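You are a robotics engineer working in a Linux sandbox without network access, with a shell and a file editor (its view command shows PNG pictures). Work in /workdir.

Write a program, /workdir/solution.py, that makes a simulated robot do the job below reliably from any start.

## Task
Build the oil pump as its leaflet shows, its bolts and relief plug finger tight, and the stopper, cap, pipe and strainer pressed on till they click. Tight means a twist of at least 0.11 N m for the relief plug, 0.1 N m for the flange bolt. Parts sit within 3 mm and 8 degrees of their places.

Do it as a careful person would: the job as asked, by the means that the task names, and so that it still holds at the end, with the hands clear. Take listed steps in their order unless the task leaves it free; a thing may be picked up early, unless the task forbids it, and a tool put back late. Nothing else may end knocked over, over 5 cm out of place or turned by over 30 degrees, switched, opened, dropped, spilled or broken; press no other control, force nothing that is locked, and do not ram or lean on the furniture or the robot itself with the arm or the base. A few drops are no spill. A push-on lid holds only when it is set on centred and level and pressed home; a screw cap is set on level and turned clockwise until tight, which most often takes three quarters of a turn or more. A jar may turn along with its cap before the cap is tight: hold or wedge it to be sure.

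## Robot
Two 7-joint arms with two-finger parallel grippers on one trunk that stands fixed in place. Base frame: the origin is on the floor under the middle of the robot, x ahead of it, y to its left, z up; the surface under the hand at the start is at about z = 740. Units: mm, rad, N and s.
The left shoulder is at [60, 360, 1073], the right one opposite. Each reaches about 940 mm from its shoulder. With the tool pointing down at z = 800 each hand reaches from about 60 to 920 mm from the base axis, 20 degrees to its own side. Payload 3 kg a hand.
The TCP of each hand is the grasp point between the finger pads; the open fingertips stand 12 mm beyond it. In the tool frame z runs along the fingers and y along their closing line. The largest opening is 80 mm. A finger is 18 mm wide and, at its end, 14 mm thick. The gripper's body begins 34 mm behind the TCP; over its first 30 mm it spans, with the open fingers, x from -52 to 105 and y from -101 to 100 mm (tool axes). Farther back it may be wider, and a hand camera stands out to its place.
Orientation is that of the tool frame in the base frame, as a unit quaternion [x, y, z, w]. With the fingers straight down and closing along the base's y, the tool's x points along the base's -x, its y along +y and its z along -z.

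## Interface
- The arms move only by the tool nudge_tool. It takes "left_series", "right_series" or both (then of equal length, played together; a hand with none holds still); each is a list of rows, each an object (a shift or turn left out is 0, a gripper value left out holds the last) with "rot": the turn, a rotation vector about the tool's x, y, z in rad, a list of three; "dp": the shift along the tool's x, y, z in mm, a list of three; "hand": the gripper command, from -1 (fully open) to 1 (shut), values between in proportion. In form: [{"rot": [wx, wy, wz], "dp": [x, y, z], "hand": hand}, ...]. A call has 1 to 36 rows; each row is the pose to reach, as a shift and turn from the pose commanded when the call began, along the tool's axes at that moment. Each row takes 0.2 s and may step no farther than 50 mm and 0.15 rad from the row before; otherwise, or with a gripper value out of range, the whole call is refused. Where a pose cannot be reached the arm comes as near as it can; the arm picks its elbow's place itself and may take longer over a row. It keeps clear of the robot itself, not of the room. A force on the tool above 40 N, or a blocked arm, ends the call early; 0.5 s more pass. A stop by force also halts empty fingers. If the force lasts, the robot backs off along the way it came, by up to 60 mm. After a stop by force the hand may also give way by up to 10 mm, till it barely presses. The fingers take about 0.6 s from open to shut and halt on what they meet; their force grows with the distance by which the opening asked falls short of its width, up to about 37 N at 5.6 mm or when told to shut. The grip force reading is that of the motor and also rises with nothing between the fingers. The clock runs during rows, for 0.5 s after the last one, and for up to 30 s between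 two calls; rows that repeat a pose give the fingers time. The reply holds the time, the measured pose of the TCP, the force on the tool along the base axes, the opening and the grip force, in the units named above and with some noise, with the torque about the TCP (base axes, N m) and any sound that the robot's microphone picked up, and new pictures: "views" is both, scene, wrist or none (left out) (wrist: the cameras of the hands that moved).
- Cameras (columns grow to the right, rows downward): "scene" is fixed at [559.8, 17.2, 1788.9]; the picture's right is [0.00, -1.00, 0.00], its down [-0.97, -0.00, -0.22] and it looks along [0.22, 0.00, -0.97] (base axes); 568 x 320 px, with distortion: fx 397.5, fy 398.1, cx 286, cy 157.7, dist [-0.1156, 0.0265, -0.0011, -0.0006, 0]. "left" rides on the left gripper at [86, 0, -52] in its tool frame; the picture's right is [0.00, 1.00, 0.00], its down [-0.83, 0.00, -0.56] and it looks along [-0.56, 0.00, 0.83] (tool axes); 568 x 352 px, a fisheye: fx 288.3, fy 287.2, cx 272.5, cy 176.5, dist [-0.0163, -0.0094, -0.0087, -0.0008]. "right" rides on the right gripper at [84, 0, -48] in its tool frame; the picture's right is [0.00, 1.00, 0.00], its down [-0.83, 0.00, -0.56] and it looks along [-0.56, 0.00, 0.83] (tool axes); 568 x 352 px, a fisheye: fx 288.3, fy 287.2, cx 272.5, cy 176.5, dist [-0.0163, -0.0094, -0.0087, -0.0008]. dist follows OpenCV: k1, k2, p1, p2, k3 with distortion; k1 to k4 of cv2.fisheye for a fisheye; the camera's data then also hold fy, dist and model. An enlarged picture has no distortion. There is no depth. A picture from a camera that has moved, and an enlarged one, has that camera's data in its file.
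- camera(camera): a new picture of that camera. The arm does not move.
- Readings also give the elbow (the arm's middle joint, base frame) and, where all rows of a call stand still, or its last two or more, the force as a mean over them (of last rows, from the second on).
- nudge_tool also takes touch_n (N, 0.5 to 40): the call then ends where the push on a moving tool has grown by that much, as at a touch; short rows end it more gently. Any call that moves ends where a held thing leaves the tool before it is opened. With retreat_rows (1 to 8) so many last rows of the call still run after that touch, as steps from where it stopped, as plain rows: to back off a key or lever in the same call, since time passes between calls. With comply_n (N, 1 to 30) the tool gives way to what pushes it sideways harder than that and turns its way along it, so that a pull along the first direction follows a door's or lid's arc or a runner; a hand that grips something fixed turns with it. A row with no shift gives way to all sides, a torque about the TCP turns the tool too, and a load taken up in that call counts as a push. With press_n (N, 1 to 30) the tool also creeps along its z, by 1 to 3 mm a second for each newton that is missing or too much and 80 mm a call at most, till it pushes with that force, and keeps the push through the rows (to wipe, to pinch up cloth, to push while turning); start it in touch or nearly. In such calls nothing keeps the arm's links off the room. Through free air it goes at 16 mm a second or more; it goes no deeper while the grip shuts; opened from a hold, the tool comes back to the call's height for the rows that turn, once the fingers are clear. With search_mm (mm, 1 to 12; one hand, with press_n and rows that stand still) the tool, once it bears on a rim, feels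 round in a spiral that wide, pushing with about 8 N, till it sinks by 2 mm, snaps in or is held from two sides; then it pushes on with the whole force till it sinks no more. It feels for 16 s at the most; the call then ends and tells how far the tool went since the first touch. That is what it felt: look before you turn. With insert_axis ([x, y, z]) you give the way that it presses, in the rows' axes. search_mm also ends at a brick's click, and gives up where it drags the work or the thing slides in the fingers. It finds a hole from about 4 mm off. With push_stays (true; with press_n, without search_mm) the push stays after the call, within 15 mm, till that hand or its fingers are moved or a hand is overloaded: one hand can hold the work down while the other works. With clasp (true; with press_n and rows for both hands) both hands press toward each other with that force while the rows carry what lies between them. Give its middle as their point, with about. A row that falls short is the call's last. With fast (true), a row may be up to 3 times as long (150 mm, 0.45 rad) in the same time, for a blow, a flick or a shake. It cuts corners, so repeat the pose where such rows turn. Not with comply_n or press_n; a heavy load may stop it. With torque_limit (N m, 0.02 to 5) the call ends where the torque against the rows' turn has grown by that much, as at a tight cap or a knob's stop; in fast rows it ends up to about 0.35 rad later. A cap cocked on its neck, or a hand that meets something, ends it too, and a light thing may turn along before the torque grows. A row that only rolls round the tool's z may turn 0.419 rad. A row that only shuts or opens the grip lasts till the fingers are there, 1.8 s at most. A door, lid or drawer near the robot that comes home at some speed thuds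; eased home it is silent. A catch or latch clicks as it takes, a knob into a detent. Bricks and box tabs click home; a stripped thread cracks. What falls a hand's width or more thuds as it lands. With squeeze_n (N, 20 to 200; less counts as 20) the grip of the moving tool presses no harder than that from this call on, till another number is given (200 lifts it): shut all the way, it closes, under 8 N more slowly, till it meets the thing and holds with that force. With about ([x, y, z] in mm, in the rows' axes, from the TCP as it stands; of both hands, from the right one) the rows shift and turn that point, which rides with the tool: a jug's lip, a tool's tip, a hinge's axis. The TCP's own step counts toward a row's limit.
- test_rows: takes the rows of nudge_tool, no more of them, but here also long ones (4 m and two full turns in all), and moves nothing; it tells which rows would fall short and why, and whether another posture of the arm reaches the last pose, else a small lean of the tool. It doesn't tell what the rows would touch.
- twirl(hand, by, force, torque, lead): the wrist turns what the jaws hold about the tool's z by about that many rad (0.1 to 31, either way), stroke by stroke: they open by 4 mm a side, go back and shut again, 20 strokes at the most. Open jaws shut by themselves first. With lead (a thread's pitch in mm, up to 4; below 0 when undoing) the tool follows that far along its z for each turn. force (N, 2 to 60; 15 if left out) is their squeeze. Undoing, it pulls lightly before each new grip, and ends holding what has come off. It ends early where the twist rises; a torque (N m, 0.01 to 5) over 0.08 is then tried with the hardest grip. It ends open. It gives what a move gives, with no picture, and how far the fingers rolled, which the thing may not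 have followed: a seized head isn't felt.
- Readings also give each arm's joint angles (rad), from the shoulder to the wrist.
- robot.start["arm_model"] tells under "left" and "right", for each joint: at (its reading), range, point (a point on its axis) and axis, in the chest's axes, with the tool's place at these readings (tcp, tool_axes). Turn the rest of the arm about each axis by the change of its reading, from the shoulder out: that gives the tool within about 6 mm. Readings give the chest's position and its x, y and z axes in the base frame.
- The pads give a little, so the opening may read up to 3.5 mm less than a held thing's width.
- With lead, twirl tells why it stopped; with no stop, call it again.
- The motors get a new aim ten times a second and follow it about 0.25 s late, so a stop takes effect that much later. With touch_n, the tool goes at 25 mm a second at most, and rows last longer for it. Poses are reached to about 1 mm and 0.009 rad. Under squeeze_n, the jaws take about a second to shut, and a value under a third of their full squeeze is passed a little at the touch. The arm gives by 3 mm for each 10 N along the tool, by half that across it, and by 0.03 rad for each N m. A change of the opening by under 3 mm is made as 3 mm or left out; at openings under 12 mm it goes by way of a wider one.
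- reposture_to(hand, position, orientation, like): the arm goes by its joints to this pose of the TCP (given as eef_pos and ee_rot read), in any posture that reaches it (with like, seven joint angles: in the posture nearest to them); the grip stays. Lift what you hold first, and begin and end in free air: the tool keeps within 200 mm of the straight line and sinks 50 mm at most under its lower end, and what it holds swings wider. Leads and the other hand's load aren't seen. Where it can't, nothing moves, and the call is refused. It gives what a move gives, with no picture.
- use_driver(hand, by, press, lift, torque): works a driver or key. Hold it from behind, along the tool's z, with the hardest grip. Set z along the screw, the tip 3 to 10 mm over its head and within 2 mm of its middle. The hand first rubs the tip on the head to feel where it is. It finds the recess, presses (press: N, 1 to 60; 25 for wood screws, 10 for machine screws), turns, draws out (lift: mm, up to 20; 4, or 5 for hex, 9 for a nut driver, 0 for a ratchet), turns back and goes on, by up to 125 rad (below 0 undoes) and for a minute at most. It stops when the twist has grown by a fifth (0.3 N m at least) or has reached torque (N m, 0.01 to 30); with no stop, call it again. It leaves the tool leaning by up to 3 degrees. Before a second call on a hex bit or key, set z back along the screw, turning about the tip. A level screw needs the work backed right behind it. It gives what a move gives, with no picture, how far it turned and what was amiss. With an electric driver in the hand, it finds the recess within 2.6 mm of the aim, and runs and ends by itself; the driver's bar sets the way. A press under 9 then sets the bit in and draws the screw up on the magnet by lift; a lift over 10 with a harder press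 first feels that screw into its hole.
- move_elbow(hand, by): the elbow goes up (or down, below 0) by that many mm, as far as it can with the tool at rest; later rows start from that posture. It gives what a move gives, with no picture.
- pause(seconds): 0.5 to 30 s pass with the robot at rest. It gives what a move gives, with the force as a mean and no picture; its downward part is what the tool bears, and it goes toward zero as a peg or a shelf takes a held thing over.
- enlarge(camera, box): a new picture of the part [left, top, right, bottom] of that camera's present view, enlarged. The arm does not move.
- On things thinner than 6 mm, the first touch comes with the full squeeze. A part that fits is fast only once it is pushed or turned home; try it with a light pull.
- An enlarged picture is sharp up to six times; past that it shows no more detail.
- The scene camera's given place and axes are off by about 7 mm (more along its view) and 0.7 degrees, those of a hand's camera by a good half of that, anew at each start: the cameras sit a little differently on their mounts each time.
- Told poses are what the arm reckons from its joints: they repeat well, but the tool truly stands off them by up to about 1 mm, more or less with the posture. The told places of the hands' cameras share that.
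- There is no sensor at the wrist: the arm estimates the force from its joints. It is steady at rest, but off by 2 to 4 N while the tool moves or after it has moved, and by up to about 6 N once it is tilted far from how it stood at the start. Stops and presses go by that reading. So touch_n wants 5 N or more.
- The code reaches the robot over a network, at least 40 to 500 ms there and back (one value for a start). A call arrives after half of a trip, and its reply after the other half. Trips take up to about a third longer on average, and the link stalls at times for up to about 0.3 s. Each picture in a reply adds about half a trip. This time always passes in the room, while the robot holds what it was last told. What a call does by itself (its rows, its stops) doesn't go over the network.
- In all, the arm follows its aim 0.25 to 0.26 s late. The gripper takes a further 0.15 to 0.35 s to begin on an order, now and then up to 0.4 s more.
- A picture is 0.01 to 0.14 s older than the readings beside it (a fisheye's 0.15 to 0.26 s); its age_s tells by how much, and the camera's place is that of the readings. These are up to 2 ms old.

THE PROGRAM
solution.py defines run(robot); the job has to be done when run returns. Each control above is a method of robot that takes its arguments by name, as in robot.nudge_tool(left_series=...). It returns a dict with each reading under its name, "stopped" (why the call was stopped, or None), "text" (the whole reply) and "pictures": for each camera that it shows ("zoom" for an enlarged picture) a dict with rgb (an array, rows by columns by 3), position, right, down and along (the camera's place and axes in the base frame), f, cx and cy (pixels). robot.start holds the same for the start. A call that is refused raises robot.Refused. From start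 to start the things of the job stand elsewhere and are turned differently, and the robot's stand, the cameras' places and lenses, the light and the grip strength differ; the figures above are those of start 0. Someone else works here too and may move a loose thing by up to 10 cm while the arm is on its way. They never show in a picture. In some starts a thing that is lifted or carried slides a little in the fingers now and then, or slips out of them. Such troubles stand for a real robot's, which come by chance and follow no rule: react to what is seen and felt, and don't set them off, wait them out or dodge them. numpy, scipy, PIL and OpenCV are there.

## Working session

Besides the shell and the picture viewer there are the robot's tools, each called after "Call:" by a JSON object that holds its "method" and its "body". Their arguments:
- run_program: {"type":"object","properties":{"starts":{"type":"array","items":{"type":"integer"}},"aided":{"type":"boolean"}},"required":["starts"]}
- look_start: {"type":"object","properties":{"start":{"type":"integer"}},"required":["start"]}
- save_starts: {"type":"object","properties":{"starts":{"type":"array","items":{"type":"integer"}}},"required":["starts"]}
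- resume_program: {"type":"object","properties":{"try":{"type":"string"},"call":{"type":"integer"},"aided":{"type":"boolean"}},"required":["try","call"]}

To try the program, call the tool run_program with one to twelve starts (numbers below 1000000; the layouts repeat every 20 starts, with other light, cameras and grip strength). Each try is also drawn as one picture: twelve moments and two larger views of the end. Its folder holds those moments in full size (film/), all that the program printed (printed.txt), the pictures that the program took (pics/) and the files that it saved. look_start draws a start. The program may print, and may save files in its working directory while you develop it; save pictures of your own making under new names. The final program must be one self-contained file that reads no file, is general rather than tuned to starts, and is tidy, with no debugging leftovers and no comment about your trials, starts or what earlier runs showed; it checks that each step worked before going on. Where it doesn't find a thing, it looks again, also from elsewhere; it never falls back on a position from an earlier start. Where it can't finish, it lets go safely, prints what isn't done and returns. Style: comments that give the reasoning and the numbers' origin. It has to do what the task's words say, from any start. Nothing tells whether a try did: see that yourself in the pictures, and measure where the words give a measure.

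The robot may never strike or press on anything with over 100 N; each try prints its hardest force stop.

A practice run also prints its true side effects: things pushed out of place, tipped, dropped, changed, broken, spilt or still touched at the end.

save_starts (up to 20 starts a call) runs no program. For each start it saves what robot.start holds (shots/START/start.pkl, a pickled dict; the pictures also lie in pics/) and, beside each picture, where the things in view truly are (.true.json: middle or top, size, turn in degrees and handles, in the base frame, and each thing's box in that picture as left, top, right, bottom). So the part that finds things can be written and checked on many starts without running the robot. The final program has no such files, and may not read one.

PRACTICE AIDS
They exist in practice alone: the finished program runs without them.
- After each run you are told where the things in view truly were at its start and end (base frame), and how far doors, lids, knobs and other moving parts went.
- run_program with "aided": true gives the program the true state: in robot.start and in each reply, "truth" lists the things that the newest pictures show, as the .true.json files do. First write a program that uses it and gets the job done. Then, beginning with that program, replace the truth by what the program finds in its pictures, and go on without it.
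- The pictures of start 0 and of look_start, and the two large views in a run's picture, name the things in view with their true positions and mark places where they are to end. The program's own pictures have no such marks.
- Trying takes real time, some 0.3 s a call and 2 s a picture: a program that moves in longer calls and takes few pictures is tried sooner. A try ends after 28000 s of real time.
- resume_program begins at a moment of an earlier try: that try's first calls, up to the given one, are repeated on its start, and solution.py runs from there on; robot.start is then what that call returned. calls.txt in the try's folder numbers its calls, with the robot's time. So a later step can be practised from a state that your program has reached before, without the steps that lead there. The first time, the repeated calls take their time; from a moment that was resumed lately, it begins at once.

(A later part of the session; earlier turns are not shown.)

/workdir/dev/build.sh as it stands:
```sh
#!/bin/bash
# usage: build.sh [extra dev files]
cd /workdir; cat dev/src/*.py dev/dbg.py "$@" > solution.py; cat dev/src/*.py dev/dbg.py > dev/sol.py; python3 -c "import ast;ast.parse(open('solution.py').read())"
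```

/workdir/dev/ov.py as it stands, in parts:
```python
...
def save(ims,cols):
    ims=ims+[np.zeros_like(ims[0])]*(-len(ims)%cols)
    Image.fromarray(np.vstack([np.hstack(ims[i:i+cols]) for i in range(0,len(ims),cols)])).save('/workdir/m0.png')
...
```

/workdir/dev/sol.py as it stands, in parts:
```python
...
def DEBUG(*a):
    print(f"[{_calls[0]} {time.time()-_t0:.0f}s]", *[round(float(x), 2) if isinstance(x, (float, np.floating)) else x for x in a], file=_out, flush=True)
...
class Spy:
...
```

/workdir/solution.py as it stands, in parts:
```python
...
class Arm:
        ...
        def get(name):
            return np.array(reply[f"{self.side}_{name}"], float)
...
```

Call:
{"method": "run_program", "body": {"starts": [100,101,102,103,104,105,106,107,108,109,110,111], "aided": false}}

```text
start 100: the program ran to its end; ended at 2112 s after 1240 calls; force stops 1, the hardest at 44 N; side effects: none; picture: runs/024_start100/film.png
truly, at the start (base frame, mm): long shafted gear middle [835.0, 239.0, 802.0], turned -90.0 degrees; short shafted gear middle [835.0, 317.0, 782.0], turned -90.0 degrees; dowel pin middle [775.0, 344.0, 770.0], turned -90.0 degrees; dowel pin middle [720.0, 344.0, 770.0], turned -90.0 degrees; relief plunger middle [775.0, 240.0, 771.0], turned -90.0 degrees; relief spring middle [775.0, 292.0, 771.0], turned -90.0 degrees; pump gasket middle [695.0, -168.0, 761.0], turned -90.0 degrees; pump cover middle [835.0, -168.0, 765.0], turned -90.0 degrees; shaft collar middle [850.0, -272.0, 757.0], turned -90.0 degrees; drive sprocket middle [780.0, -295.0, 757.0], turned -90.0 degrees; relief plug middle [775.0, 395.0, 770.0], turned -90.0 degrees; flange bolt middle [720.0, 240.0, 773.0], turned -90.0 degrees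; flange bolt middle [720.0, 292.0, 773.0], turned -90.0 degrees; flange bolt middle [668.0, 240.0, 773.0], turned -90.0 degrees; flange bolt middle [668.0, 292.0, 773.0], turned -90.0 degrees; outlet stopper middle [720.0, 395.0, 768.0], turned -90.0 degrees
truly, at the end (base frame, mm): long shafted gear middle [779.0, 68.0, 816.0], turned -117.0 degrees; short shafted gear middle [780.0, 32.0, 796.0], turned -100.0 degrees; dowel pin middle [780.0, -1.0, 803.0], turned -147.0 degrees; dowel pin middle [780.0, 101.0, 802.0], turned -175.0 degrees; relief plunger middle [779.0, -46.0, 781.0], turned -97.0 degrees; relief spring middle [779.0, -45.0, 803.0], turned -105.0 degrees; pump gasket middle [780.0, 50.0, 803.0], turned -90.0 degrees; pump cover middle [780.0, 50.0, 817.0], turned -90.0 degrees; shaft collar middle [780.0, 68.0, 835.0], turned -70.0 degrees; drive sprocket middle [780.0, 68.0, 845.0], turned -89.0 degrees; relief plug middle [780.0, -46.0, 826.0], turned -90.0 degrees; flange bolt middle [750.0, 2.0, 809.0], turned -103.0 degrees; flange bolt middle [750.0, 98.0, 809.0], turned -133.0 degrees; flange bolt middle [810.0, 98.0, 809.0], turned -114.0 degrees; flange bolt middle [810.0, 2.0, 809.0], turned -129.0 degrees; outlet stopper middle [818.0, 50.0, 823.0], turned -100.0 degrees
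Trying again: the cap slipped out of the fingers.
The pump is built.

start 101: the program ran to its end; ended at 5507 s after 2686 calls; force stops 0; side effects: none; picture: runs/024_start101/film.png
truly, at the start (base frame, mm): long shafted gear middle [835.0, 239.0, 802.0], turned -90.0 degrees; short shafted gear middle [835.0, 317.0, 782.0], turned -90.0 degrees; dowel pin middle [775.0, 344.0, 770.0], turned -90.0 degrees; dowel pin middle [720.0, 344.0, 770.0], turned -90.0 degrees; relief plunger middle [775.0, 240.0, 771.0], turned -90.0 degrees; relief spring middle [775.0, 292.0, 771.0], turned -90.0 degrees; pump gasket middle [695.0, -168.0, 761.0], turned -90.0 degrees; pump cover middle [835.0, -168.0, 765.0], turned -90.0 degrees; shaft collar middle [850.0, -272.0, 757.0], turned -90.0 degrees; drive sprocket middle [780.0, -295.0, 757.0], turned -90.0 degrees; relief plug middle [775.0, 395.0, 770.0], turned -90.0 degrees; flange bolt middle [720.0, 240.0, 773.0], turned -90.0 degrees; flange bolt middle [720.0, 292.0, 773.0], turned -90.0 degrees; flange bolt middle [668.0, 240.0, 773.0], turned -90.0 degrees; flange bolt middle [668.0, 292.0, 773.0], turned -90.0 degrees; outlet stopper middle [720.0, 395.0, 768.0], turned -90.0 degrees
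truly, at the end (base frame, mm): pump gasket middle [780.0, 50.0, 803.0], turned -90.0 degrees; pump cover middle [780.0, 50.0, 817.0], turned -90.0 degrees; shaft collar middle [780.0, 68.0, 835.0], turned -70.0 degrees; drive sprocket middle [780.0, 68.0, 845.0], turned -90.0 degrees; relief plug middle [780.0, -46.0, 826.0], turned -90.0 degrees; flange bolt middle [810.0, 98.0, 809.0], turned -113.0 degrees; flange bolt middle [810.0, 2.0, 809.0], turned -128.0 degrees; flange bolt middle [750.0, 2.0, 809.0], turned -102.0 degrees; flange bolt middle [750.0, 98.0, 809.0], turned -130.0 degrees; outlet stopper middle [818.0, 50.0, 823.0], turned -102.0 degrees; retaining cap middle [780.0, 68.0, 858.0], turned -81.0 degrees; pick-up pipe middle [996.0, 346.0, 749.0], turned 180.0 degrees; oil strainer middle [690.0, -295.0, 764.0], turned -90.0 degrees; green kit board middle [750.0, 50.0, 753.0], turned -90.0 degrees; pump body middle [780.0, 28.0, 787.0], turned -90.0 degrees
Trying again: the stopper slipped out of the fingers.
Trying again: the stopper had to be laid down for a better grip.
Trying again: the stopper had to be laid down for a better grip.
Trying again: the pipe won't go in.
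Trying again: the pipe slipped out of the fingers.
Trying again: the pipe has been moved.
Trying again: the pipe has been moved.
Stopped: the pipe is nowhere to be seen.  Not done: pipe, strainer.

start 102: the program ran to its end; ended at 2282 s after 1301 calls; force stops 1, the hardest at 44 N; side effects: none; picture: runs/024_start102/film.png
truly, at the start (base frame, mm): long shafted gear middle [835.0, 239.0, 802.0], turned -90.0 degrees; short shafted gear middle [835.0, 317.0, 782.0], turned -90.0 degrees; dowel pin middle [775.0, 344.0, 770.0], turned -90.0 degrees; dowel pin middle [720.0, 344.0, 770.0], turned -90.0 degrees; relief plunger middle [775.0, 240.0, 771.0], turned -90.0 degrees; relief spring middle [775.0, 292.0, 771.0], turned -90.0 degrees; pump gasket middle [695.0, -168.0, 761.0], turned -90.0 degrees; pump cover middle [835.0, -168.0, 765.0], turned -90.0 degrees; shaft collar middle [850.0, -272.0, 757.0], turned -90.0 degrees; drive sprocket middle [780.0, -295.0, 757.0], turned -90.0 degrees; relief plug middle [775.0, 395.0, 770.0], turned -90.0 degrees; flange bolt middle [720.0, 240.0, 773.0], turned -90.0 degrees; flange bolt middle [720.0, 292.0, 773.0], turned -90.0 degrees; flange bolt middle [668.0, 240.0, 773.0], turned -90.0 degrees; flange bolt middle [668.0, 292.0, 773.0], turned -90.0 degrees; outlet stopper middle [720.0, 395.0, 768.0], turned -90.0 degrees
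truly, at the end (base frame, mm): long shafted gear middle [780.0, 67.0, 816.0], turned -103.0 degrees; dowel pin middle [780.0, -1.0, 803.0], turned -135.0 degrees; pump gasket middle [780.0, 50.0, 803.0], turned -90.0 degrees; pump cover middle [780.0, 50.0, 817.0], turned -90.0 degrees; shaft collar middle [780.0, 68.0, 835.0], turned -71.0 degrees; drive sprocket middle [781.0, 68.0, 845.0], turned -90.0 degrees; relief plug middle [780.0, -46.0, 826.0], turned -90.0 degrees; flange bolt middle [810.0, 98.0, 809.0], turned -106.0 degrees; flange bolt middle [750.0, 98.0, 809.0], turned -124.0 degrees; flange bolt middle [750.0, 2.0, 809.0], turned -96.0 degrees; flange bolt middle [810.0, 2.0, 809.0], turned -121.0 degrees; outlet stopper middle [818.0, 50.0, 823.0], turned -100.0 degrees; retaining cap middle [780.0, 68.0, 858.0], turned -71.0 degrees; pick-up pipe middle [742.0, 50.0, 843.0], turned -110.0 degrees; oil strainer middle [742.0, 50.0, 881.0], turned -70.0 degrees; green kit board middle [750.0, 50.0, 753.0], turned -90.0 degrees
Trying again: the gasket slipped out of the fingers.
Trying again: the flange bolt 4 slipped out of the fingers.
The pump is built.

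start 103: the program ran to its end; ended at 1768 s after 1155 calls; force stops 0; side effects: none; picture: runs/024_start103/film.png
truly, at the start (base frame, mm): long shafted gear middle [835.0, 239.0, 802.0], turned -90.0 degrees; short shafted gear middle [835.0, 317.0, 782.0], turned -90.0 degrees; dowel pin middle [775.0, 344.0, 770.0], turned -90.0 degrees; dowel pin middle [720.0, 344.0, 770.0], turned -90.0 degrees; relief plunger middle [775.0, 240.0, 771.0], turned -90.0 degrees; relief spring middle [775.0, 292.0, 771.0], turned -90.0 degrees; pump gasket middle [695.0, -168.0, 761.0], turned -90.0 degrees; pump cover middle [835.0, -168.0, 765.0], turned -90.0 degrees; shaft collar middle [850.0, -272.0, 757.0], turned -90.0 degrees; drive sprocket middle [780.0, -295.0, 757.0], turned -90.0 degrees; relief plug middle [775.0, 395.0, 770.0], turned -90.0 degrees; flange bolt middle [720.0, 240.0, 773.0], turned -90.0 degrees; flange bolt middle [720.0, 292.0, 773.0], turned -90.0 degrees; flange bolt middle [668.0, 240.0, 773.0], turned -90.0 degrees; flange bolt middle [668.0, 292.0, 773.0], turned -90.0 degrees; outlet stopper middle [720.0, 395.0, 768.0], turned -90.0 degrees
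truly, at the end (base frame, mm): long shafted gear middle [780.0, 67.0, 816.0], turned -84.0 degrees; short shafted gear middle [780.0, 31.0, 796.0], turned -93.0 degrees; dowel pin middle [780.0, -1.0, 802.0], turned -140.0 degrees; dowel pin middle [780.0, 101.0, 803.0], turned -177.0 degrees; relief plunger middle [780.0, -46.0, 781.0], turned -106.0 degrees; relief spring middle [780.0, -46.0, 803.0], turned -99.0 degrees; pump gasket middle [780.0, 50.0, 803.0], turned -90.0 degrees; pump cover middle [780.0, 50.0, 817.0], turned -90.0 degrees; shaft collar middle [780.0, 68.0, 835.0], turned -71.0 degrees; drive sprocket middle [780.0, 68.0, 845.0], turned -90.0 degrees; relief plug middle [780.0, -46.0, 826.0], turned -90.0 degrees; flange bolt middle [810.0, 98.0, 809.0], turned -109.0 degrees; flange bolt middle [810.0, 2.0, 809.0], turned -125.0 degrees; flange bolt middle [750.0, 2.0, 809.0], turned -100.0 degrees; flange bolt middle [750.0, 98.0, 809.0], turned -128.0 degrees; outlet stopper middle [818.0, 50.0, 823.0], turned -100.0 degrees
The pump is built.

start 104: the program ran to its end; ended at 1790 s after 1307 calls; force stops 2, the hardest at 44 N; side effects: none; picture: runs/024_start104/film.png
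truly, at the start (base frame, mm): long shafted gear middle [835.0, 239.0, 802.0], turned -90.0 degrees; short shafted gear middle [835.0, 317.0, 782.0], turned -90.0 degrees; dowel pin middle [775.0, 344.0, 770.0], turned -90.0 degrees; dowel pin middle [720.0, 344.0, 770.0], turned -90.0 degrees; relief plunger middle [775.0, 240.0, 771.0], turned -90.0 degrees; relief spring middle [775.0, 292.0, 771.0], turned -90.0 degrees; pump gasket middle [695.0, -168.0, 761.0], turned -90.0 degrees; pump cover middle [835.0, -168.0, 765.0], turned -90.0 degrees; shaft collar middle [850.0, -272.0, 757.0], turned -90.0 degrees; drive sprocket middle [780.0, -295.0, 757.0], turned -90.0 degrees; relief plug middle [775.0, 395.0, 770.0], turned -90.0 degrees; flange bolt middle [720.0, 240.0, 773.0], turned -90.0 degrees; flange bolt middle [720.0, 292.0, 773.0], turned -90.0 degrees; flange bolt middle [668.0, 240.0, 773.0], turned -90.0 degrees; flange bolt middle [668.0, 292.0, 773.0], turned -90.0 degrees; outlet stopper middle [720.0, 395.0, 768.0], turned -90.0 degrees
truly, at the end (base frame, mm): long shafted gear middle [780.0, 67.0, 816.0], turned -112.0 degrees; short shafted gear middle [780.0, 31.0, 796.0], turned -105.0 degrees; dowel pin middle [780.0, -1.0, 803.0], turned -147.0 degrees; dowel pin middle [780.0, 101.0, 803.0], turned -175.0 degrees; relief plunger middle [780.0, -47.0, 781.0], turned -103.0 degrees; relief spring middle [780.0, -46.0, 803.0], turned -110.0 degrees; pump gasket middle [781.0, 50.0, 803.0], turned -90.0 degrees; pump cover middle [780.0, 50.0, 817.0], turned -90.0 degrees; shaft collar middle [780.0, 67.0, 835.0], turned -70.0 degrees; drive sprocket middle [780.0, 68.0, 845.0], turned -90.0 degrees; relief plug middle [780.0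, -46.0, 826.0], turned -90.0 degrees; flange bolt middle [810.0, 98.0, 809.0], turned -111.0 degrees; flange bolt middle [810.0, 2.0, 809.0], turned -128.0 degrees; flange bolt middle [750.0, 2.0, 809.0], turned -101.0 degrees; flange bolt middle [750.0, 98.0, 809.0], turned -131.0 degrees; outlet stopper middle [818.0, 50.0, 823.0], turned -101.0 degrees
Trying again: the dowel 2 doesn't go home.
Trying again: the cover had to be laid down for a better grip.
The pump is built.

start 105: the program ran to its end; ended at 2069 s after 1170 calls; force stops 1, the hardest at 40 N; side effects: none; picture: runs/024_start105/film.png
truly, at the start (base frame, mm): long shafted gear middle [835.0, 239.0, 802.0], turned -90.0 degrees; short shafted gear middle [835.0, 317.0, 782.0], turned -90.0 degrees; dowel pin middle [775.0, 344.0, 770.0], turned -90.0 degrees; dowel pin middle [720.0, 344.0, 770.0], turned -90.0 degrees; relief plunger middle [775.0, 240.0, 771.0], turned -90.0 degrees; relief spring middle [775.0, 292.0, 771.0], turned -90.0 degrees; pump gasket middle [695.0, -168.0, 761.0], turned -90.0 degrees; pump cover middle [835.0, -168.0, 765.0], turned -90.0 degrees; shaft collar middle [850.0, -272.0, 757.0], turned -90.0 degrees; drive sprocket middle [780.0, -295.0, 757.0], turned -90.0 degrees; relief plug middle [775.0, 395.0, 770.0], turned -90.0 degrees; flange bolt middle [720.0, 240.0, 773.0], turned -90.0 degrees; flange bolt middle [720.0, 292.0, 773.0], turned -90.0 degrees; flange bolt middle [668.0, 240.0, 773.0], turned -90.0 degrees; flange bolt middle [668.0, 292.0, 773.0], turned -90.0 degrees; outlet stopper middle [720.0, 395.0, 768.0], turned -90.0 degrees
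truly, at the end (base frame, mm): long shafted gear middle [780.0, 67.0, 816.0], turned -114.0 degrees; short shafted gear middle [780.0, 31.0, 796.0], turned -104.0 degrees; dowel pin middle [780.0, -1.0, 802.0], turned -141.0 degrees; dowel pin middle [780.0, 101.0, 803.0], turned -175.0 degrees; relief plunger middle [780.0, -46.0, 781.0], turned -104.0 degrees; relief spring middle [779.0, -46.0, 803.0], turned -110.0 degrees; pump gasket middle [780.0, 49.0, 803.0], turned -90.0 degrees; pump cover middle [780.0, 50.0, 817.0], turned -90.0 degrees; shaft collar middle [780.0, 68.0, 835.0], turned -71.0 degrees; drive sprocket middle [780.0, 68.0, 845.0], turned -90.0 degrees; relief plug middle [780.0, -46.0, 826.0], turned -90.0 degrees; flange bolt middle [750.0, 2.0, 809.0], turned -99.0 degrees; flange bolt middle [750.0, 98.0, 809.0], turned -129.0 degrees; flange bolt middle [810.0, 98.0, 809.0], turned -111.0 degrees; flange bolt middle [810.0, 2.0, 809.0], turned -126.0 degrees; outlet stopper middle [818.0, 50.0, 823.0], turned -102.0 degrees
The pump is built.

start 106: the program ran to its end; ended at 1701 s after 1232 calls; force stops 0; side effects: none; picture: runs/024_start106/film.png
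truly, at the start (base frame, mm): long shafted gear middle [835.0, 239.0, 802.0], turned -90.0 degrees; short shafted gear middle [835.0, 317.0, 782.0], turned -90.0 degrees; dowel pin middle [775.0, 344.0, 770.0], turned -90.0 degrees; dowel pin middle [720.0, 344.0, 770.0], turned -90.0 degrees; relief plunger middle [775.0, 240.0, 771.0], turned -90.0 degrees; relief spring middle [775.0, 292.0, 771.0], turned -90.0 degrees; pump gasket middle [695.0, -168.0, 761.0], turned -90.0 degrees; pump cover middle [835.0, -168.0, 765.0], turned -90.0 degrees; shaft collar middle [850.0, -272.0, 757.0], turned -90.0 degrees; drive sprocket middle [780.0, -295.0, 757.0], turned -90.0 degrees; relief plug middle [775.0, 395.0, 770.0], turned -90.0 degrees; flange bolt middle [720.0, 240.0, 773.0], turned -90.0 degrees; flange bolt middle [720.0, 292.0, 773.0], turned -90.0 degrees; flange bolt middle [668.0, 240.0, 773.0], turned -90.0 degrees; flange bolt middle [668.0, 292.0, 773.0], turned -90.0 degrees; outlet stopper middle [720.0, 395.0, 768.0], turned -90.0 degrees
truly, at the end (base frame, mm): long shafted gear middle [780.0, 68.0, 816.0], turned -86.0 degrees; short shafted gear middle [780.0, 32.0, 796.0], turned -94.0 degrees; dowel pin middle [780.0, -1.0, 803.0], turned -151.0 degrees; dowel pin middle [780.0, 101.0, 802.0], turned -180.0 degrees; relief plunger middle [780.0, -46.0, 781.0], turned -110.0 degrees; relief spring middle [780.0, -46.0, 803.0], turned -106.0 degrees; pump gasket middle [780.0, 50.0, 803.0], turned -90.0 degrees; pump cover middle [780.0, 50.0, 817.0], turned -90.0 degrees; shaft collar middle [780.0, 68.0, 835.0], turned -71.0 degrees; drive sprocket middle [780.0, 68.0, 845.0], turned -90.0 degrees; relief plug middle [780.0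, -46.0, 826.0], turned -90.0 degrees; flange bolt middle [810.0, 98.0, 809.0], turned -127.0 degrees; flange bolt middle [750.0, 98.0, 809.0], turned -125.0 degrees; flange bolt middle [750.0, 2.0, 809.0], turned -96.0 degrees; flange bolt middle [810.0, 2.0, 809.0], turned -123.0 degrees; outlet stopper middle [818.0, 51.0, 823.0], turned -100.0 degrees
Trying again: the short gear slipped out of the fingers.
Trying again: the short gear slipped out of the fingers.
The pump is built.

start 107: the program ran to its end; ended at 1797 s after 1190 calls; force stops 0; side effects: none; picture: runs/024_start107/film.png
truly, at the start (base frame, mm): long shafted gear middle [835.0, 240.0, 802.0], turned -90.0 degrees; short shafted gear middle [835.0, 318.0, 782.0], turned -90.0 degrees; dowel pin middle [775.0, 344.0, 770.0], turned -90.0 degrees; dowel pin middle [720.0, 344.0, 770.0], turned -90.0 degrees; relief plunger middle [775.0, 240.0, 771.0], turned -90.0 degrees; relief spring middle [775.0, 292.0, 771.0], turned -90.0 degrees; pump gasket middle [695.0, -168.0, 761.0], turned -90.0 degrees; pump cover middle [835.0, -168.0, 765.0], turned -90.0 degrees; shaft collar middle [850.0, -272.0, 757.0], turned -90.0 degrees; drive sprocket middle [780.0, -295.0, 757.0], turned -90.0 degrees; relief plug middle [775.0, 395.0, 770.0], turned -90.0 degrees; flange bolt middle [720.0, 240.0, 773.0], turned -90.0 degrees; flange bolt middle [720.0, 292.0, 773.0], turned -90.0 degrees; flange bolt middle [668.0, 240.0, 773.0], turned -90.0 degrees; flange bolt middle [668.0, 292.0, 773.0], turned -90.0 degrees; outlet stopper middle [720.0, 395.0, 768.0], turned -90.0 degrees
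truly, at the end (base frame, mm): long shafted gear middle [780.0, 68.0, 816.0], turned -106.0 degrees; short shafted gear middle [780.0, 32.0, 796.0], turned -76.0 degrees; dowel pin middle [780.0, -1.0, 803.0], turned -136.0 degrees; dowel pin middle [780.0, 101.0, 802.0], turned -175.0 degrees; relief plunger middle [780.0, -46.0, 781.0], turned -93.0 degrees; relief spring middle [780.0, -45.0, 803.0], turned -107.0 degrees; pump gasket middle [780.0, 50.0, 803.0], turned -90.0 degrees; pump cover middle [780.0, 50.0, 817.0], turned -90.0 degrees; shaft collar middle [780.0, 68.0, 835.0], turned -71.0 degrees; drive sprocket middle [780.0, 68.0, 845.0], turned -89.0 degrees; relief plug middle [780.0, -46.0, 826.0], turned -90.0 degrees; flange bolt middle [810.0, 98.0, 809.0], turned -109.0 degrees; flange bolt middle [750.0, 98.0, 809.0], turned -128.0 degrees; flange bolt middle [750.0, 2.0, 809.0], turned -98.0 degrees; flange bolt middle [810.0, 2.0, 809.0], turned -125.0 degrees; outlet stopper middle [818.0, 50.0, 823.0], turned -100.0 degrees
Trying again: the cap has been moved.
The pump is built.

start 108: the program ran to its end; ended at 2046 s after 1176 calls; force stops 0; side effects: none; picture: runs/024_start108/film.png
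truly, at the start (base frame, mm): long shafted gear middle [835.0, 239.0, 802.0], turned -90.0 degrees; short shafted gear middle [835.0, 317.0, 782.0], turned -90.0 degrees; dowel pin middle [775.0, 344.0, 770.0], turned -90.0 degrees; dowel pin middle [720.0, 344.0, 770.0], turned -90.0 degrees; relief plunger middle [775.0, 240.0, 771.0], turned -90.0 degrees; relief spring middle [775.0, 292.0, 771.0], turned -90.0 degrees; pump gasket middle [695.0, -168.0, 761.0], turned -90.0 degrees; pump cover middle [835.0, -168.0, 765.0], turned -90.0 degrees; shaft collar middle [850.0, -272.0, 757.0], turned -90.0 degrees; drive sprocket middle [780.0, -295.0, 757.0], turned -90.0 degrees; relief plug middle [775.0, 395.0, 770.0], turned -90.0 degrees; flange bolt middle [720.0, 240.0, 773.0], turned -90.0 degrees; flange bolt middle [720.0, 292.0, 773.0], turned -90.0 degrees; flange bolt middle [668.0, 240.0, 773.0], turned -90.0 degrees; flange bolt middle [668.0, 292.0, 773.0], turned -90.0 degrees; outlet stopper middle [720.0, 395.0, 768.0], turned -90.0 degrees
truly, at the end (base frame, mm): long shafted gear middle [780.0, 67.0, 816.0], turned -90.0 degrees; short shafted gear middle [780.0, 32.0, 796.0], turned -90.0 degrees; dowel pin middle [780.0, 101.0, 802.0], turned -175.0 degrees; dowel pin middle [780.0, -1.0, 802.0], turned -135.0 degrees; relief plunger middle [780.0, -46.0, 781.0], turned -110.0 degrees; relief spring middle [780.0, -47.0, 803.0], turned -109.0 degrees; pump gasket middle [780.0, 50.0, 803.0], turned -90.0 degrees; pump cover middle [780.0, 50.0, 817.0], turned -90.0 degrees; shaft collar middle [780.0, 68.0, 835.0], turned -71.0 degrees; drive sprocket middle [780.0, 68.0, 845.0], turned -90.0 degrees; relief plug middle [780.0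, -46.0, 826.0], turned -90.0 degrees; flange bolt middle [810.0, 98.0, 809.0], turned -107.0 degrees; flange bolt middle [810.0, 2.0, 809.0], turned -124.0 degrees; flange bolt middle [750.0, 2.0, 809.0], turned -97.0 degrees; flange bolt middle [750.0, 98.0, 809.0], turned -125.0 degrees; outlet stopper middle [818.0, 50.0, 823.0], turned -101.0 degrees
The pump is built.

start 109: the program ran to its end; ended at 1817 s after 1170 calls; force stops 1, the hardest at 43 N; side effects: none; picture: runs/024_start109/film.png
truly, at the start (base frame, mm): long shafted gear middle [835.0, 239.0, 802.0], turned -90.0 degrees; short shafted gear middle [835.0, 317.0, 782.0], turned -90.0 degrees; dowel pin middle [775.0, 344.0, 770.0], turned -90.0 degrees; dowel pin middle [720.0, 344.0, 770.0], turned -90.0 degrees; relief plunger middle [775.0, 240.0, 771.0], turned -90.0 degrees; relief spring middle [775.0, 292.0, 771.0], turned -90.0 degrees; pump gasket middle [695.0, -168.0, 761.0], turned -90.0 degrees; pump cover middle [835.0, -168.0, 765.0], turned -90.0 degrees; shaft collar middle [850.0, -272.0, 757.0], turned -90.0 degrees; drive sprocket middle [780.0, -295.0, 757.0], turned -90.0 degrees; relief plug middle [775.0, 395.0, 770.0], turned -90.0 degrees; flange bolt middle [720.0, 240.0, 773.0], turned -90.0 degrees; flange bolt middle [720.0, 292.0, 773.0], turned -90.0 degrees; flange bolt middle [668.0, 240.0, 773.0], turned -90.0 degrees; flange bolt middle [668.0, 292.0, 773.0], turned -90.0 degrees; outlet stopper middle [720.0, 395.0, 768.0], turned -90.0 degrees
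truly, at the end (base frame, mm): long shafted gear middle [780.0, 67.0, 816.0], turned -91.0 degrees; short shafted gear middle [780.0, 31.0, 796.0], turned -91.0 degrees; dowel pin middle [780.0, -1.0, 802.0], turned -135.0 degrees; dowel pin middle [780.0, 101.0, 803.0], turned -175.0 degrees; relief plunger middle [780.0, -46.0, 781.0], turned -110.0 degrees; relief spring middle [781.0, -47.0, 803.0], turned -120.0 degrees; pump gasket middle [780.0, 50.0, 803.0], turned -90.0 degrees; pump cover middle [780.0, 50.0, 817.0], turned -90.0 degrees; shaft collar middle [780.0, 68.0, 835.0], turned -71.0 degrees; drive sprocket middle [781.0, 68.0, 845.0], turned -89.0 degrees; relief plug middle [780.0, -46.0, 826.0], turned -90.0 degrees; flange bolt middle [810.0, 98.0, 809.0], turned -108.0 degrees; flange bolt middle [750.0, 98.0, 809.0], turned -127.0 degrees; flange bolt middle [750.0, 2.0, 809.0], turned -97.0 degrees; flange bolt middle [810.0, 2.0, 809.0], turned -123.0 degrees; outlet stopper middle [818.0, 50.0, 823.0], turned -101.0 degrees
The pump is built.

start 110: the program ran to its end; ended at 1579 s after 1190 calls; force stops 0; side effects: none; picture: runs/024_start110/film.png
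truly, at the start (base frame, mm): long shafted gear middle [835.0, 239.0, 802.0], turned -90.0 degrees; short shafted gear middle [835.0, 317.0, 782.0], turned -90.0 degrees; dowel pin middle [775.0, 344.0, 770.0], turned -90.0 degrees; dowel pin middle [720.0, 344.0, 770.0], turned -90.0 degrees; relief plunger middle [775.0, 240.0, 771.0], turned -90.0 degrees; relief spring middle [775.0, 292.0, 771.0], turned -90.0 degrees; pump gasket middle [695.0, -168.0, 761.0], turned -90.0 degrees; pump cover middle [835.0, -168.0, 765.0], turned -90.0 degrees; shaft collar middle [850.0, -272.0, 757.0], turned -90.0 degrees; drive sprocket middle [780.0, -295.0, 757.0], turned -90.0 degrees; relief plug middle [775.0, 395.0, 770.0], turned -90.0 degrees; flange bolt middle [720.0, 240.0, 773.0], turned -90.0 degrees; flange bolt middle [720.0, 292.0, 773.0], turned -90.0 degrees; flange bolt middle [668.0, 240.0, 773.0], turned -90.0 degrees; flange bolt middle [668.0, 292.0, 773.0], turned -90.0 degrees; outlet stopper middle [720.0, 395.0, 768.0], turned -90.0 degrees
truly, at the end (base frame, mm): long shafted gear middle [780.0, 67.0, 816.0], turned -86.0 degrees; short shafted gear middle [780.0, 31.0, 796.0], turned -92.0 degrees; dowel pin middle [780.0, -1.0, 803.0], turned -145.0 degrees; dowel pin middle [780.0, 101.0, 802.0], turned -175.0 degrees; relief plunger middle [780.0, -46.0, 781.0], turned -110.0 degrees; relief spring middle [780.0, -47.0, 803.0], turned -113.0 degrees; pump gasket middle [780.0, 50.0, 803.0], turned -90.0 degrees; pump cover middle [780.0, 50.0, 817.0], turned -90.0 degrees; shaft collar middle [780.0, 68.0, 835.0], turned -71.0 degrees; drive sprocket middle [780.0, 68.0, 845.0], turned -90.0 degrees; relief plug middle [780.0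, -46.0, 826.0], turned -90.0 degrees; flange bolt middle [810.0, 98.0, 809.0], turned -107.0 degrees; flange bolt middle [810.0, 2.0, 809.0], turned -122.0 degrees; flange bolt middle [750.0, 2.0, 809.0], turned -96.0 degrees; flange bolt middle [750.0, 98.0, 809.0], turned -125.0 degrees; outlet stopper middle [818.0, 50.0, 823.0], turned -100.0 degrees
Trying again: the cover slipped out of the fingers.
The pump is built.

start 111: the program ran to its end; ended at 1692 s after 1207 calls; force stops 3, the hardest at 42 N; side effects: none; picture: runs/024_start111/film.png
truly, at the start (base frame, mm): long shafted gear middle [835.0, 239.0, 802.0], turned -90.0 degrees; short shafted gear middle [835.0, 317.0, 782.0], turned -90.0 degrees; dowel pin middle [775.0, 344.0, 770.0], turned -90.0 degrees; dowel pin middle [720.0, 344.0, 770.0], turned -90.0 degrees; relief plunger middle [775.0, 240.0, 771.0], turned -90.0 degrees; relief spring middle [775.0, 292.0, 771.0], turned -90.0 degrees; pump gasket middle [695.0, -168.0, 761.0], turned -90.0 degrees; pump cover middle [835.0, -168.0, 765.0], turned -90.0 degrees; shaft collar middle [850.0, -272.0, 757.0], turned -90.0 degrees; drive sprocket middle [780.0, -295.0, 757.0], turned -90.0 degrees; relief plug middle [775.0, 395.0, 770.0], turned -90.0 degrees; flange bolt middle [720.0, 240.0, 773.0], turned -90.0 degrees; flange bolt middle [720.0, 292.0, 773.0], turned -90.0 degrees; flange bolt middle [668.0, 240.0, 773.0], turned -90.0 degrees; flange bolt middle [668.0, 292.0, 773.0], turned -90.0 degrees; outlet stopper middle [720.0, 395.0, 768.0], turned -90.0 degrees
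truly, at the end (base frame, mm): long shafted gear middle [780.0, 67.0, 816.0], turned -101.0 degrees; short shafted gear middle [780.0, 31.0, 796.0], turned -82.0 degrees; dowel pin middle [780.0, -1.0, 803.0], turned -150.0 degrees; dowel pin middle [780.0, 100.0, 802.0], turned 180.0 degrees; relief plunger middle [780.0, -47.0, 781.0], turned -105.0 degrees; relief spring middle [780.0, -46.0, 803.0], turned -112.0 degrees; pump gasket middle [780.0, 49.0, 803.0], turned -90.0 degrees; pump cover middle [780.0, 49.0, 817.0], turned -90.0 degrees; shaft collar middle [780.0, 68.0, 835.0], turned -71.0 degrees; drive sprocket middle [780.0, 68.0, 845.0], turned -90.0 degrees; relief plug middle [780.0, -47.0, 826.0], turned -90.0 degrees; flange bolt middle [750.0, 2.0, 809.0], turned -98.0 degrees; flange bolt middle [810.0, 1.0, 809.0], turned -124.0 degrees; flange bolt middle [810.0, 97.0, 809.0], turned -106.0 degrees; flange bolt middle [750.0, 98.0, 809.0], turned -127.0 degrees; outlet stopper middle [818.0, 49.0, 823.0], turned -102.0 degrees
The pump is built.
```

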